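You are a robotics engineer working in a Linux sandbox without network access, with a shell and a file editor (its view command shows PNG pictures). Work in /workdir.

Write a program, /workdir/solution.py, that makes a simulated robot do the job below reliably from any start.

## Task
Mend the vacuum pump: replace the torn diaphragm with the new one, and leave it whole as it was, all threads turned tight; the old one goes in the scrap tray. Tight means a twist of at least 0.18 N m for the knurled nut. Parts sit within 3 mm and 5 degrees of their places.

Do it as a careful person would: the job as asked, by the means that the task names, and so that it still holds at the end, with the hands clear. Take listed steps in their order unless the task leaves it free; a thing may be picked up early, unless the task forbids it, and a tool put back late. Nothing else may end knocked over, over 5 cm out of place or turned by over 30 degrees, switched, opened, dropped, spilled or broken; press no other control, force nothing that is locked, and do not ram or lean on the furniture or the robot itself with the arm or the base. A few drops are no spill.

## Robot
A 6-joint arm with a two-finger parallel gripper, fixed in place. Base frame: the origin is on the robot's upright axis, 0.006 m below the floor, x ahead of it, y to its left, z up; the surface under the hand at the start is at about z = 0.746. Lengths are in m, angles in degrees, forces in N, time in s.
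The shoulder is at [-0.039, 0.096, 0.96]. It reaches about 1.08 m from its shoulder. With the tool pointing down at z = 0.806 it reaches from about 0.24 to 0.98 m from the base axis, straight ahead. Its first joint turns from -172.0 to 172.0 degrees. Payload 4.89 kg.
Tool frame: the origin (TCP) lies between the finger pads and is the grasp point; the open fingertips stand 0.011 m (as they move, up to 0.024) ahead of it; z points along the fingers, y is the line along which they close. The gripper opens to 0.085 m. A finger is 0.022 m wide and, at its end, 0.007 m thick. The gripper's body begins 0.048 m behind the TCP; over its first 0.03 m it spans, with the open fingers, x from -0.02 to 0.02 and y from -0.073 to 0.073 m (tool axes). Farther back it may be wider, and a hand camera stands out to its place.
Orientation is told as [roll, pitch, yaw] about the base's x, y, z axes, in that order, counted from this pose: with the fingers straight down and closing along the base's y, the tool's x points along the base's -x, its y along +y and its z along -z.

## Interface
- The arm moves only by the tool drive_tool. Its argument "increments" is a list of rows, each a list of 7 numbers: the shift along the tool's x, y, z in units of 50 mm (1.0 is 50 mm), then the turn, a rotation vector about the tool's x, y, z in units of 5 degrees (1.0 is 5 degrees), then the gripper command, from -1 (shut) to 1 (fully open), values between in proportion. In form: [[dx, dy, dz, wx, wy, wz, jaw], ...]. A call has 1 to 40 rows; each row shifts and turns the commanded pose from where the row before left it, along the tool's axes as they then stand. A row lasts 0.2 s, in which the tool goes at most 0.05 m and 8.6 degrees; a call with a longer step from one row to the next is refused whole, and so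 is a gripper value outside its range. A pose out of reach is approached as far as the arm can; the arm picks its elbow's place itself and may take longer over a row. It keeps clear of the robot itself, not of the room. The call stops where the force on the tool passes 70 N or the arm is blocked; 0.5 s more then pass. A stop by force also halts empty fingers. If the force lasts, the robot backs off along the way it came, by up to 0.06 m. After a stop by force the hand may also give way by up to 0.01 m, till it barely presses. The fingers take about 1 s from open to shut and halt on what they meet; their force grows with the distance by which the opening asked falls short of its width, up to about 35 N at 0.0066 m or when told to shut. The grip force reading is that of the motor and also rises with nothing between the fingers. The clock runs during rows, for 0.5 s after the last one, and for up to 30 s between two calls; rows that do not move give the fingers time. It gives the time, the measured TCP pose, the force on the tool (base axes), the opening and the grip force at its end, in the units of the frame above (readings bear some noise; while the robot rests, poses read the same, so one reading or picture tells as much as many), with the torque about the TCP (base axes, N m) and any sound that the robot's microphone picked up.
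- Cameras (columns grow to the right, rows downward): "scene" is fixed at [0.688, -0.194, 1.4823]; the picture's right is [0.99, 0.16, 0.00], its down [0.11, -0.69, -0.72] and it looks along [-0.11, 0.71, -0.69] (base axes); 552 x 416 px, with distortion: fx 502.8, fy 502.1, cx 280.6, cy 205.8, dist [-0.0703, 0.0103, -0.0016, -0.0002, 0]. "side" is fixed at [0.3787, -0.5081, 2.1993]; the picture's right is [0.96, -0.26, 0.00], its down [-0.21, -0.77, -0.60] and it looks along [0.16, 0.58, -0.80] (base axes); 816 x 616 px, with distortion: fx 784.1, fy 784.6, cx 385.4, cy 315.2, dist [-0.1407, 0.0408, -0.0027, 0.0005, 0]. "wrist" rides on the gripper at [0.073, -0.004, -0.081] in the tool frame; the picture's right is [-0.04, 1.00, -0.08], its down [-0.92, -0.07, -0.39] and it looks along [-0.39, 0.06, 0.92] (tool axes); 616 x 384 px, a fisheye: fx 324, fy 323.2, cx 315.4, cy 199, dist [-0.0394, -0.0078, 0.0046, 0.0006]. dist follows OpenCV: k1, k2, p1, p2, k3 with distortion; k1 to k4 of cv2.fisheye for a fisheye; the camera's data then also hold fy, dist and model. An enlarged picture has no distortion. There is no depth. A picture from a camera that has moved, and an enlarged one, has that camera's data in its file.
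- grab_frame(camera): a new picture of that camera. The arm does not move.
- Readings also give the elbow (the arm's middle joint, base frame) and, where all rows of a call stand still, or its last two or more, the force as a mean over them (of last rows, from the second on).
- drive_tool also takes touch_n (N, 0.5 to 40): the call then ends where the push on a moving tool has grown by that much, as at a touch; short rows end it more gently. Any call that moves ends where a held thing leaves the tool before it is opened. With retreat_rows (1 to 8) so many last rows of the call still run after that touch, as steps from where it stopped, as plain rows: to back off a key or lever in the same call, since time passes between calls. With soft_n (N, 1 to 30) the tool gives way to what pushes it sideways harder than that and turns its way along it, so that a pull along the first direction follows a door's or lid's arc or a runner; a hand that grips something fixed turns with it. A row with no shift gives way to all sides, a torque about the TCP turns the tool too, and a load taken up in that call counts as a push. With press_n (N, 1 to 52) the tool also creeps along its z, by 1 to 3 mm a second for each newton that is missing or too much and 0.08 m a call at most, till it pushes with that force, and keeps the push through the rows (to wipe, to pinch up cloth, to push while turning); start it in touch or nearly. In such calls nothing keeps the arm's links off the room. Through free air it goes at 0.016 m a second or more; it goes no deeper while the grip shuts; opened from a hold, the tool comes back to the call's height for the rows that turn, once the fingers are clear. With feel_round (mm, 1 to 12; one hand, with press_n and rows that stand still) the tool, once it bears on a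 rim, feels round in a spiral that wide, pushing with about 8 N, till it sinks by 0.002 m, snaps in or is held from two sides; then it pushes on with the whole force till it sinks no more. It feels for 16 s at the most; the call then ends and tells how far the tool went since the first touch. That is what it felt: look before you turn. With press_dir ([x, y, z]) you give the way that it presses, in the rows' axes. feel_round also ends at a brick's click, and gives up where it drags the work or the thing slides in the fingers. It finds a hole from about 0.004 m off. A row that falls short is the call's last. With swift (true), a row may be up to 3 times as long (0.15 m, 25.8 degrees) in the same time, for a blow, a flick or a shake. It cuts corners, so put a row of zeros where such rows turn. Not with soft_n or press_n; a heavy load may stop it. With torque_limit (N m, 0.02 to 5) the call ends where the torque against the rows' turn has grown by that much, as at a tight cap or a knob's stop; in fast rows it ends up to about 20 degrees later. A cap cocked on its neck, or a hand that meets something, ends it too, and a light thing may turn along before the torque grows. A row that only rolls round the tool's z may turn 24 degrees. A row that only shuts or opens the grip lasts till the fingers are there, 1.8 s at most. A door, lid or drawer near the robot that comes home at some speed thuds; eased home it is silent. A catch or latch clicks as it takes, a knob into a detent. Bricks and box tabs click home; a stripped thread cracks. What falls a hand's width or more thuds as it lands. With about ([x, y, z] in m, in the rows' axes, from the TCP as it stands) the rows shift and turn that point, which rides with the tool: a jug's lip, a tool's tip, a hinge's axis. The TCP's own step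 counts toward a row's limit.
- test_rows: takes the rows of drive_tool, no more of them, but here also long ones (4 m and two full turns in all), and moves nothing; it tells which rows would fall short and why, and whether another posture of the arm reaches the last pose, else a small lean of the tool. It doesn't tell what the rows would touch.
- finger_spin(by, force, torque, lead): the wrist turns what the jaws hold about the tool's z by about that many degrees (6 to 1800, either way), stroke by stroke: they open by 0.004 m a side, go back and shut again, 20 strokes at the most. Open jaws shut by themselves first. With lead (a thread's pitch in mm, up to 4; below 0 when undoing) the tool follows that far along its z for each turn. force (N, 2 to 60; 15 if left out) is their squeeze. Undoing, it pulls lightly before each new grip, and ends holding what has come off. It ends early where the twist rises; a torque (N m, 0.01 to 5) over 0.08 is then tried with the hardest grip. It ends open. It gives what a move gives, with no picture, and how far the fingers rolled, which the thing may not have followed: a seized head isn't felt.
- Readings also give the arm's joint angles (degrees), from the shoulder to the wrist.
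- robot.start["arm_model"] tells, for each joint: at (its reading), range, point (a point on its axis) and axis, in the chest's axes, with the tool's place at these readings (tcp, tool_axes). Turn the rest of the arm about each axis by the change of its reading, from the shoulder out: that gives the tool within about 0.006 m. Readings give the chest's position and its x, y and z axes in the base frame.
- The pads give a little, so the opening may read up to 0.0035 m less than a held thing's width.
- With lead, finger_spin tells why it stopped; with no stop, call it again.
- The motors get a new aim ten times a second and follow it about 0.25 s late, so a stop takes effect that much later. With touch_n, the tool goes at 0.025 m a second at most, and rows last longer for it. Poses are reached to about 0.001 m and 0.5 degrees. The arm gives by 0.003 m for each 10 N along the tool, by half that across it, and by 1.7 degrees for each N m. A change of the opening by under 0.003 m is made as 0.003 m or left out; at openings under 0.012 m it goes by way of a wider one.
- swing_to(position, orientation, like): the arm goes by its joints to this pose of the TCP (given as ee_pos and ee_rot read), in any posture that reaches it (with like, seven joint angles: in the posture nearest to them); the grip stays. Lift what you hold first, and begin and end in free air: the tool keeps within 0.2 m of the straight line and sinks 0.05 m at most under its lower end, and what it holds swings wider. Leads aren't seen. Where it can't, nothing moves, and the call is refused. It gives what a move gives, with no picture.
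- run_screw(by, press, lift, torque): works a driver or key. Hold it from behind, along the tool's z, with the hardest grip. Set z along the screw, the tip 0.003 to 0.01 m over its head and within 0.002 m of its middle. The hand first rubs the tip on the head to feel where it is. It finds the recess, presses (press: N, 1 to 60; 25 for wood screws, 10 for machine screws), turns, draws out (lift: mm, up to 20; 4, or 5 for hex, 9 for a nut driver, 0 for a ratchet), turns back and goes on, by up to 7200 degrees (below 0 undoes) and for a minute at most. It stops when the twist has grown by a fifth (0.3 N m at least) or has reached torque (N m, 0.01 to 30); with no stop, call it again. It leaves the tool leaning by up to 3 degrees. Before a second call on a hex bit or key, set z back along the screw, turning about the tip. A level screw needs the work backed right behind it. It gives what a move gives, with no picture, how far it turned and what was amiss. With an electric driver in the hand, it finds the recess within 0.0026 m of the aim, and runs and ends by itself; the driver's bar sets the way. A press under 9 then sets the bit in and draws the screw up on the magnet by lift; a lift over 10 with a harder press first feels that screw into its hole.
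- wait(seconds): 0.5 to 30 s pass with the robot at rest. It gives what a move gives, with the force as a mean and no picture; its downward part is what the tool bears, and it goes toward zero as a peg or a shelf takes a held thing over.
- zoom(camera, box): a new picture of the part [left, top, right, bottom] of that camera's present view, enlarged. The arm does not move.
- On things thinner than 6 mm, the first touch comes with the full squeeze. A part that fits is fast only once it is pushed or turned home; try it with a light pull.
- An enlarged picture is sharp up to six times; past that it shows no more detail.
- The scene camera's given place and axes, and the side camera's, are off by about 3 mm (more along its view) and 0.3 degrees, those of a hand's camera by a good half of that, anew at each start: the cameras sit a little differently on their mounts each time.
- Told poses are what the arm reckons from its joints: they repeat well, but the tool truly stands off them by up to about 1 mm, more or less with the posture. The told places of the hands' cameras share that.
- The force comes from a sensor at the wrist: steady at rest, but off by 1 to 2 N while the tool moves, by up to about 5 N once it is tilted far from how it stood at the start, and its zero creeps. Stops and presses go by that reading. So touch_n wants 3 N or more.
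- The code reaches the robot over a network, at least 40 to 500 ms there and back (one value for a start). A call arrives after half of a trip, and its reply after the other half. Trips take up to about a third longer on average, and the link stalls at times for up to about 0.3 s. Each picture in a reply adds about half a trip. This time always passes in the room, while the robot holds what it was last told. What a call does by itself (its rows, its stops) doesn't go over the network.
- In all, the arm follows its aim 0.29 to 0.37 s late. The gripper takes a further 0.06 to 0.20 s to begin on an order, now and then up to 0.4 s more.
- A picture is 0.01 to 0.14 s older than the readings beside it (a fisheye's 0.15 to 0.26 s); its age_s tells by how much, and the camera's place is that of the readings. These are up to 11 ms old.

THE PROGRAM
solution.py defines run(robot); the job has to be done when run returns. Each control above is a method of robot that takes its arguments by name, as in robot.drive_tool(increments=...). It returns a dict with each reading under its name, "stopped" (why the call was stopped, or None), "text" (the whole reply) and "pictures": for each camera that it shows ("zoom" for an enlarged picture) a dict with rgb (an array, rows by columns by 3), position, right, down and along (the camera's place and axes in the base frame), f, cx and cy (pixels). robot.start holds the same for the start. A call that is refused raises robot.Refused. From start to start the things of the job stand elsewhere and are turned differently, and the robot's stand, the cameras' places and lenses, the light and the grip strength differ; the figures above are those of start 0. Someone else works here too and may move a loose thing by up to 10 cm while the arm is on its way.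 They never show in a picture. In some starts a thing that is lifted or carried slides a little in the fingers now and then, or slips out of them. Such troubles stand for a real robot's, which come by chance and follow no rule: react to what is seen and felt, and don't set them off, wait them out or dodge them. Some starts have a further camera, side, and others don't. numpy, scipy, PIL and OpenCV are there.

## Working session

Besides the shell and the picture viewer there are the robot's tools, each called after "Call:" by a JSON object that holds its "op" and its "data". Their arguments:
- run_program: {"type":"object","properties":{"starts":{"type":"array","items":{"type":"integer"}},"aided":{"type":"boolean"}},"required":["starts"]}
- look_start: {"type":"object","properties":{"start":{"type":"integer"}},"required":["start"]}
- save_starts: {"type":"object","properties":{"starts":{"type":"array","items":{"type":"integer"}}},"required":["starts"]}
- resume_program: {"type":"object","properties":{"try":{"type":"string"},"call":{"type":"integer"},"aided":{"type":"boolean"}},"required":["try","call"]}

Start 0 reads:
clock: 0.0
ee_pos: [0.3744, 0.5167, 1.0292]
ee_rot: [0.0, 0.1, -0.2]
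force: [0.2, 0.1, 0.1]
torque: [-0.01, 0.02, 0.01]
opening: 0.0852
grip_force: 0.1
joint angles: [45.9, 15.1, 0.0, 89.5, 104.6, 90.0, 46.0]
elbow: [0.1322, 0.084, 1.3701]
chest position: [0.0001, -0.0002, 0.9598]
chest axes: [[1.0, -0.0004, 0.0], [0.0004, 1.0, 0.0], [0.0, 0.0, 1.0]]
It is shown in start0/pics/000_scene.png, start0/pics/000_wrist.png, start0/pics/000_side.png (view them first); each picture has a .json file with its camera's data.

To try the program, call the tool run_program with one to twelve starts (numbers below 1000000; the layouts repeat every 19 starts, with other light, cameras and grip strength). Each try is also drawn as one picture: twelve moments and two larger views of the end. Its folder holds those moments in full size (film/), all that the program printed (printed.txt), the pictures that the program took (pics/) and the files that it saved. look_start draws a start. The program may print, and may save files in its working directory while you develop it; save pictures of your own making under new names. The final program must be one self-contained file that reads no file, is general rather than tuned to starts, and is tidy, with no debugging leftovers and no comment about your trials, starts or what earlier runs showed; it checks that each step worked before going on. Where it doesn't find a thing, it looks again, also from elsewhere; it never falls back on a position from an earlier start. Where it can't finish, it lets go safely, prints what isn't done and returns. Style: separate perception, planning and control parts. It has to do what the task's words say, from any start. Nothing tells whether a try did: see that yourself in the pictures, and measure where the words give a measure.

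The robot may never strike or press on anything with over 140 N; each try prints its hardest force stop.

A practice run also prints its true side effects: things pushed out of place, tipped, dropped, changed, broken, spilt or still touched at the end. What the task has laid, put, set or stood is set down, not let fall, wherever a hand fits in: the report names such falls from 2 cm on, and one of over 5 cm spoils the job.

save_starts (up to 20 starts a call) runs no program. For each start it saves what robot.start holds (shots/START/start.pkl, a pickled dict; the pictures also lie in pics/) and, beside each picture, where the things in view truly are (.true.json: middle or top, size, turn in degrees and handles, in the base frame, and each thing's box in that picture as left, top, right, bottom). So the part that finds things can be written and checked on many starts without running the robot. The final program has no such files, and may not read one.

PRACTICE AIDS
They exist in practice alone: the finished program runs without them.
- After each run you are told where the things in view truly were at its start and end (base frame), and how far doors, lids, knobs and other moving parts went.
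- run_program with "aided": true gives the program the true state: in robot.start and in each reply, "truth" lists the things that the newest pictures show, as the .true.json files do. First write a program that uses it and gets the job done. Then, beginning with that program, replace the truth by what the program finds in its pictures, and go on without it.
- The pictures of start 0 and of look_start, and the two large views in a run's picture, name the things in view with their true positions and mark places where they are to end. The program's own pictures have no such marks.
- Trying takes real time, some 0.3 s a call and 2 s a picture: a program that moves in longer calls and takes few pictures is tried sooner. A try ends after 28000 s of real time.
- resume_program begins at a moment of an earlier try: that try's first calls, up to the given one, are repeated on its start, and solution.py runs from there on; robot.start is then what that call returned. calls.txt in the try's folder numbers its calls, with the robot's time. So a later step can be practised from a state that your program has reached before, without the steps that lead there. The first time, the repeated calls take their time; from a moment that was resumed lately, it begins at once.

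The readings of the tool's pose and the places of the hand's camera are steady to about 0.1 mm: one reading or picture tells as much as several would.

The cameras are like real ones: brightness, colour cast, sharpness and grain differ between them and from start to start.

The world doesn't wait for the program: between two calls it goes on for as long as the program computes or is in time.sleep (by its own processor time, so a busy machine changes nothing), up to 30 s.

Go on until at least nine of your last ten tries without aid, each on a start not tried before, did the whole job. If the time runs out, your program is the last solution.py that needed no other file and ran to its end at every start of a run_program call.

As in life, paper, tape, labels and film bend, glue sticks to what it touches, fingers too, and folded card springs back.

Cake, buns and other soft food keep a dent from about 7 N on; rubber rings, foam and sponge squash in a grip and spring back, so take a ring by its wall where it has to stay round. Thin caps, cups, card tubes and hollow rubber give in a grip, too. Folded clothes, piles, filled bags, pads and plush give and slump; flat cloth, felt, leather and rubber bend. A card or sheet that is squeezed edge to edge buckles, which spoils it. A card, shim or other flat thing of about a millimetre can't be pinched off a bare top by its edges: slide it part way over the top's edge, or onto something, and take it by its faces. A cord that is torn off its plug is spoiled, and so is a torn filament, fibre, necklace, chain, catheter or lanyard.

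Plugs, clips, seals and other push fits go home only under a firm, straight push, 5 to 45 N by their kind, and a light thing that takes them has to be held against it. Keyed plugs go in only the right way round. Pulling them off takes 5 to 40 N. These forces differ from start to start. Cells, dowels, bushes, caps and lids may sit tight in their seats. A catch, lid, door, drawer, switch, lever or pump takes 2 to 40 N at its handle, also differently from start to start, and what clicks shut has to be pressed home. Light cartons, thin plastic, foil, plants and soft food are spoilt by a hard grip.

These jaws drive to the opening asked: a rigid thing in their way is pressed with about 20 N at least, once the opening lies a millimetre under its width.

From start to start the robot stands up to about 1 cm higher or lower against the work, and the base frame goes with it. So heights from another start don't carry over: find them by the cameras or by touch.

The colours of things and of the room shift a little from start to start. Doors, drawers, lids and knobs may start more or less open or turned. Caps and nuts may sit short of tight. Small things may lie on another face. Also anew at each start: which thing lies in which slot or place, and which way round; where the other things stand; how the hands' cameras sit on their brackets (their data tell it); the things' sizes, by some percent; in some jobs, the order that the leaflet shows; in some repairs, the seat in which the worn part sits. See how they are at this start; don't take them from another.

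```bash
cd /workdir; ls -laR . | head -50; cat start0/pics/*.json; nproc; python3 -c "import cv2, scipy, numpy, sys; print(cv2.__version__, scipy.__version__, numpy.__version__, sys.version)"
```

```text
.:
total 16
drwxr-xr-x  4 agent agent 4096 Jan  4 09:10 .
drwxr-xr-x 22 root  root  4096 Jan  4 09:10 ..
drwxr-xr-x  2 agent agent 4096 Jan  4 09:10 pics
drwxr-xr-x  3 agent agent 4096 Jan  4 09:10 start0

./pics:
total 8
drwxr-xr-x 2 agent agent 4096 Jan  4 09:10 .
drwxr-xr-x 4 agent agent 4096 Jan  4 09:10 ..

./start0:
total 12
drwxr-xr-x 3 agent agent 4096 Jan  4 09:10 .
drwxr-xr-x 4 agent agent 4096 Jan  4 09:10 ..
drwxr-xr-x 2 agent agent 4096 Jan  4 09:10 pics

./start0/pics:
total 1324
drwxr-xr-x 2 agent agent   4096 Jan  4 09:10 .
drwxr-xr-x 3 agent agent   4096 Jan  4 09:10 ..
-rw-r--r-- 1 agent agent    276 Jan  1  1970 000_scene.json
-rw-r--r-- 1 agent agent 360047 Jan  1  1970 000_scene.png
-rw-r--r-- 1 agent agent    277 Jan  1  1970 000_side.json
-rw-r--r-- 1 agent agent 640117 Jan  1  1970 000_side.png
-rw-r--r-- 1 agent agent    273 Jan  1  1970 000_wrist.json
-rw-r--r-- 1 agent agent 329225 Jan  1  1970 000_wrist.png
{"position": [0.688, -0.194, 1.4823], "right": [0.9876, 0.1571, 0.0], "down": [0.1091, -0.6857, -0.7196], "along": [-0.1131, 0.7107, -0.6944], "f": 502.8, "cx": 280.6, "cy": 205.8, "fy": 502.1, "dist": [-0.0703, 0.0103, -0.0016, -0.0002, 0], "model": "radial", "age_s": 0.055}{"position": [0.3787, -0.5081, 2.1993], "right": [0.965, -0.2624, 0.0], "down": [-0.2092, -0.7693, -0.6036], "along": [0.1584, 0.5825, -0.7973], "f": 784.1, "cx": 385.4, "cy": 315.2, "fy": 784.6, "dist": [-0.1407, 0.0408, -0.0027, 0.0005, 0], "model": "radial", "age_s": 0.083}{"position": [0.3013, 0.5139, 1.111], "right": [0.0425, 0.9962, 0.076], "down": [0.9211, -0.0685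, 0.3832], "along": [0.3869, 0.0537, -0.9206], "f": 324.0, "cx": 315.4, "cy": 199.0, "fy": 323.2, "dist": [-0.0394, -0.0078, 0.0046, 0.0006], "model": "fisheye", "age_s": 0.199}2
4.12.0 1.16.1 2.3.5 3.13.15 (main, Aug  5 2026, 12:25:43) [GCC 15.3.0]
```

View /workdir/start0/pics/000_scene.png

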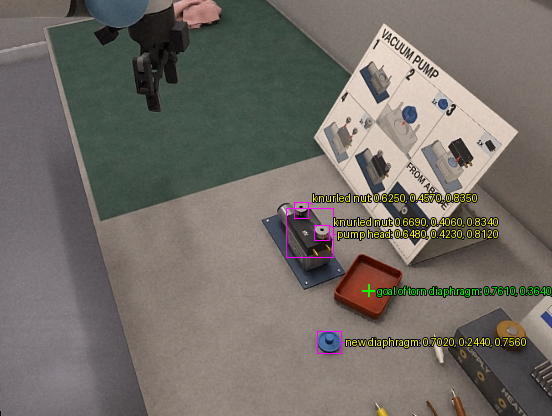

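View /workdir/start0/pics/000_wrist.png

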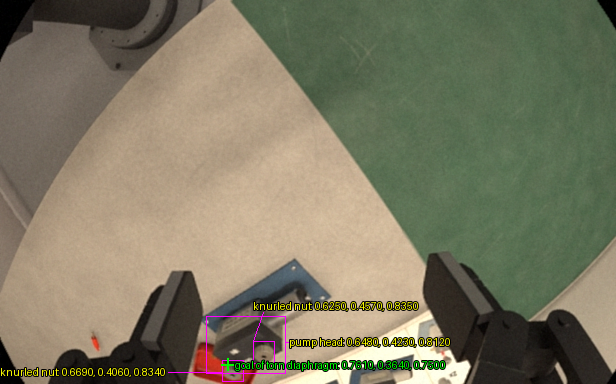

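View /workdir/start0/pics/000_side.png

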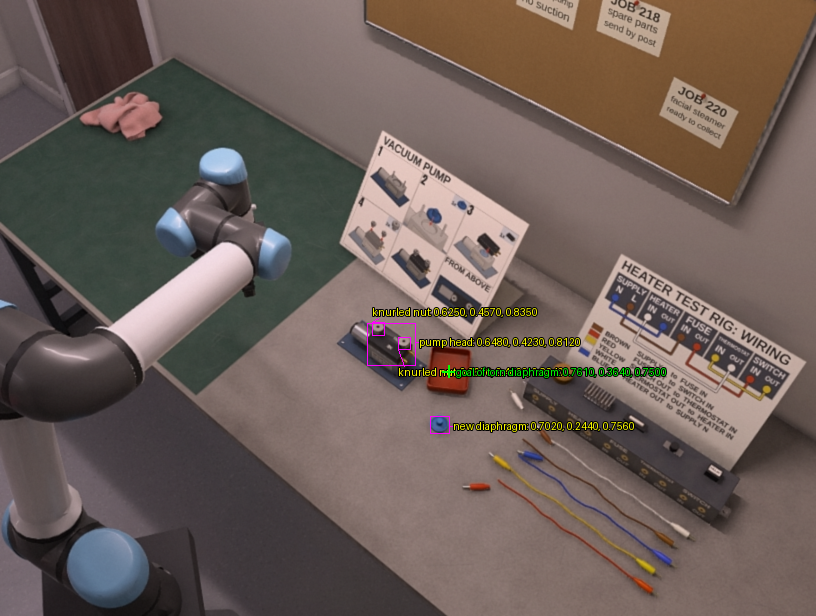

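Call:
{"op": "save_starts", "data": {"starts": [0,1,2,3,4,5,6,7,8,9,10,11,12,13,14,15,16,17,18,19]}}

```text
shots/0: start.pkl, pics/000_scene.true.json, pics/000_wrist.true.json, pics/000_side.true.json
shots/1: start.pkl, pics/000_scene.true.json, pics/000_wrist.true.json, pics/000_side.true.json
shots/2: start.pkl, pics/000_scene.true.json, pics/000_wrist.true.json, pics/000_side.true.json
shots/3: start.pkl, pics/000_scene.true.json, pics/000_wrist.true.json, pics/000_side.true.json
shots/4: start.pkl, pics/000_scene.true.json, pics/000_wrist.true.json, pics/000_side.true.json
shots/5: start.pkl, pics/000_scene.true.json, pics/000_wrist.true.json, pics/000_side.true.json
shots/6: start.pkl, pics/000_scene.true.json, pics/000_wrist.true.json, pics/000_side.true.json
shots/7: start.pkl, pics/000_scene.true.json, pics/000_wrist.true.json, pics/000_side.true.json
shots/8: start.pkl, pics/000_scene.true.json, pics/000_wrist.true.json, pics/000_side.true.json
shots/9: start.pkl, pics/000_scene.true.json, pics/000_wrist.true.json, pics/000_side.true.json
shots/10: start.pkl, pics/000_scene.true.json, pics/000_wrist.true.json, pics/000_side.true.json
shots/11: start.pkl, pics/000_scene.true.json, pics/000_wrist.true.json, pics/000_side.true.json
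shots/12: start.pkl, pics/000_scene.true.json, pics/000_wrist.true.json, pics/000_side.true.json
shots/13: start.pkl, pics/000_scene.true.json, pics/000_wrist.true.json, pics/000_side.true.json
shots/14: start.pkl, pics/000_scene.true.json, pics/000_wrist.true.json, pics/000_side.true.json
shots/15: start.pkl, pics/000_scene.true.json, pics/000_wrist.true.json, pics/000_side.true.json
shots/16: start.pkl, pics/000_scene.true.json, pics/000_wrist.true.json, pics/000_side.true.json
shots/17: start.pkl, pics/000_scene.true.json, pics/000_wrist.true.json, pics/000_side.true.json
shots/18: start.pkl, pics/000_scene.true.json, pics/000_wrist.true.json, pics/000_side.true.json
shots/19: start.pkl, pics/000_scene.true.json, pics/000_wrist.true.json, pics/000_side.true.json
```

```bash
cd /workdir; ls shots/0 shots/0/pics; cat shots/0/pics/000_scene.true.json; echo; cat shots/0/pics/000_side.true.json; python3 -c "
import pickle
s=pickle.load(open('shots/0/start.pkl','rb'))
for k,v in s.items():
    if k!='pictures': print(k,repr(v))
for k,v in s['pictures'].items():
    print(k,{a:(b if a!='rgb' else (b.shape,b.dtype)) for a,b in v.items()})
"
```

```text
shots/0:
pics
start.pkl

shots/0/pics:
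000_scene.json
000_scene.png
000_scene.true.json
000_side.json
000_side.png
000_side.true.json
000_wrist.json
000_wrist.png
000_wrist.true.json
{"time_s": 0.0, "things": [{"name": "new diaphragm", "centre": [0.702, 0.244, 0.756], "size": [0.039, 0.039, 0.019], "yaw": 89.0, "tilt": 0, "foot_top_z": [0.745, 0.767], "box": [317, 331, 341, 353]}, {"name": "pump head", "centre": [0.648, 0.423, 0.812], "size": [0.103, 0.05, 0.023], "yaw": -56.0, "tilt": 0, "foot_top_z": [0.8, 0.824], "box": [286, 208, 333, 257]}, {"name": "knurled nut", "centre": [0.625, 0.457, 0.835], "size": [0.024, 0.024, 0.021], "yaw": -172.0, "tilt": 0, "foot_top_z": [0.824, 0.846], "box": [294, 202, 308, 218]}, {"name": "knurled nut", "centre": [0.669, 0.406, 0.834], "size": [0.024, 0.024, 0.021], "yaw": -56.0, "tilt": 0, "foot_top_z": [0.824, 0.845], "box": [314, 225, 329, 240]}, {"name": "scrap tray", "top": [0.761, 0.364, 0.75], "size": [0.103, 0.083], "yaw": 67.0}]}
{"time_s": 0.0, "things": [{"name": "new diaphragm", "centre": [0.702, 0.244, 0.756], "size": [0.039, 0.039, 0.019], "yaw": 89.0, "tilt": 0, "foot_top_z": [0.745, 0.767], "box": [430, 416, 449, 433]}, {"name": "pump head", "centre": [0.648, 0.423, 0.812], "size": [0.103, 0.05, 0.023], "yaw": -56.0, "tilt": 0, "foot_top_z": [0.8, 0.824], "box": [367, 323, 415, 365]}, {"name": "knurled nut", "centre": [0.625, 0.457, 0.835], "size": [0.024, 0.024, 0.021], "yaw": -172.0, "tilt": 0, "foot_top_z": [0.824, 0.846], "box": [372, 322, 384, 335]}, {"name": "knurled nut", "centre": [0.669, 0.406, 0.834], "size": [0.024, 0.024, 0.021], "yaw": -56.0, "tilt": 0, "foot_top_z": [0.824, 0.845], "box": [398, 337, 410, 349]}, {"name": "scrap tray", "top": [0.761, 0.364, 0.75], "size": [0.103, 0.083], "yaw": 67.0}]}stopped None
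text 'clock: 0.0\nee_pos: [0.3744, 0.5167, 1.0292]\nee_rot: [0.0, 0.1, -0.2]\nforce: [0.2, 0.1, 0.1]\ntorque: [-0.01, 0.02, 0.01]\nopening: 0.0852\ngrip_force: 0.1\njoint angles: [45.9, 15.1, 0.0, 89.5, 104.6, 90.0, 46.0]\nelbow: [0.1322, 0.084, 1.3701]\nchest position: [0.0001, -0.0002, 0.9598]\nchest axes: [[1.0, -0.0004, 0.0], [0.0004, 1.0, 0.0], [0.0, 0.0, 1.0]]'
clock 0.0
ee_pos [0.3744, 0.5167, 1.0292]
ee_rot [0.0, 0.1, -0.2]
force [0.2, 0.1, 0.1]
torque [-0.01, 0.02, 0.01]
opening 0.0852
grip_force 0.1
joint angles [45.9, 15.1, 0.0, 89.5, 104.6, 90.0, 46.0]
elbow [0.1322, 0.084, 1.3701]
chest position [0.0001, -0.0002, 0.9598]
chest axes [[1.0, -0.0004, 0.0], [0.0004, 1.0, 0.0], [0.0, 0.0, 1.0]]
arm_model {'at': [45.89, 15.1, 0.0, 89.53, 104.55, 89.98, 46.04], 'range': [[-170.0, 170.0], [-95.0, 112.0], [0.0, 0.0], [2.0, 164.0], [-66.0, 273.0], [-170.0, 170.0], [-175.0, 175.0]], 'point': [[0.06, 0.0, 0.0], [-0.0391, 0.0961, 0.0], [-0.0391, 0.0961, 0.0], [0.132, 0.0843, 0.4103], [0.396, 0.3567, 0.3113], [0.3048, 0.4451, 0.3113], [0.3743, 0.5168, 0.2112]], 'axis': [[0.0, 0.0, 1.0], [-0.718, 0.696, 0.0], [0.0, 0.0, 0.0], [-0.718, 0.696, 0.0], [0.718, -0.696, 0.0], [-0.696, -0.718, 0.0013], [-0.0011, -0.0007, -1.0]], 'slides': [False, False, False, False, False, False, False], 'tcp': [0.3741, 0.5167, 0.0692], 'tool_axes': [[-1.0, 0.0025, 0.0011], [0.0025, 1.0, -0.0007], [-0.0011, -0.0007, -1.0]]}
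scene {'position': array([ 0.688 , -0.194 ,  1.4823]), 'right': array([0.9876, 0.1571, 0.    ]), 'down': array([ 0.1091, -0.6857, -0.7196]), 'along': array([-0.1131,  0.7107, -0.6944]), 'f': 502.8, 'cx': 280.6, 'cy': 205.8, 'fy': 502.1, 'dist': array([-0.0703,  0.0103, -0.0016, -0.0002,  0.    ]), 'model': 'radial', 'age_s': 0.055, 'rgb': ((416, 552, 3), dtype('uint8'))}
wrist {'position': array([0.3013, 0.5139, 1.111 ]), 'right': array([0.0425, 0.9962, 0.076 ]), 'down': array([ 0.9211, -0.0685,  0.3832]), 'along': array([ 0.3869,  0.0537, -0.9206]), 'f': 324.0, 'cx': 315.4, 'cy': 199.0, 'fy': 323.2, 'dist': array([-0.0394, -0.0078,  0.0046,  0.0006]), 'model': 'fisheye', 'age_s': 0.199, 'rgb': ((384, 616, 3), dtype('uint8'))}
side {'position': array([ 0.3787, -0.5081,  2.1993]), 'right': array([ 0.965 , -0.2624,  0.    ]), 'down': array([-0.2092, -0.7693, -0.6036]), 'along': array([ 0.1584,  0.5825, -0.7973]), 'f': 784.1, 'cx': 385.4, 'cy': 315.2, 'fy': 784.6, 'dist': array([-0.1407,  0.0408, -0.0027,  0.0005,  0.    ]), 'model': 'radial', 'age_s': 0.083, 'rgb': ((616, 816, 3), dtype('uint8'))}
```

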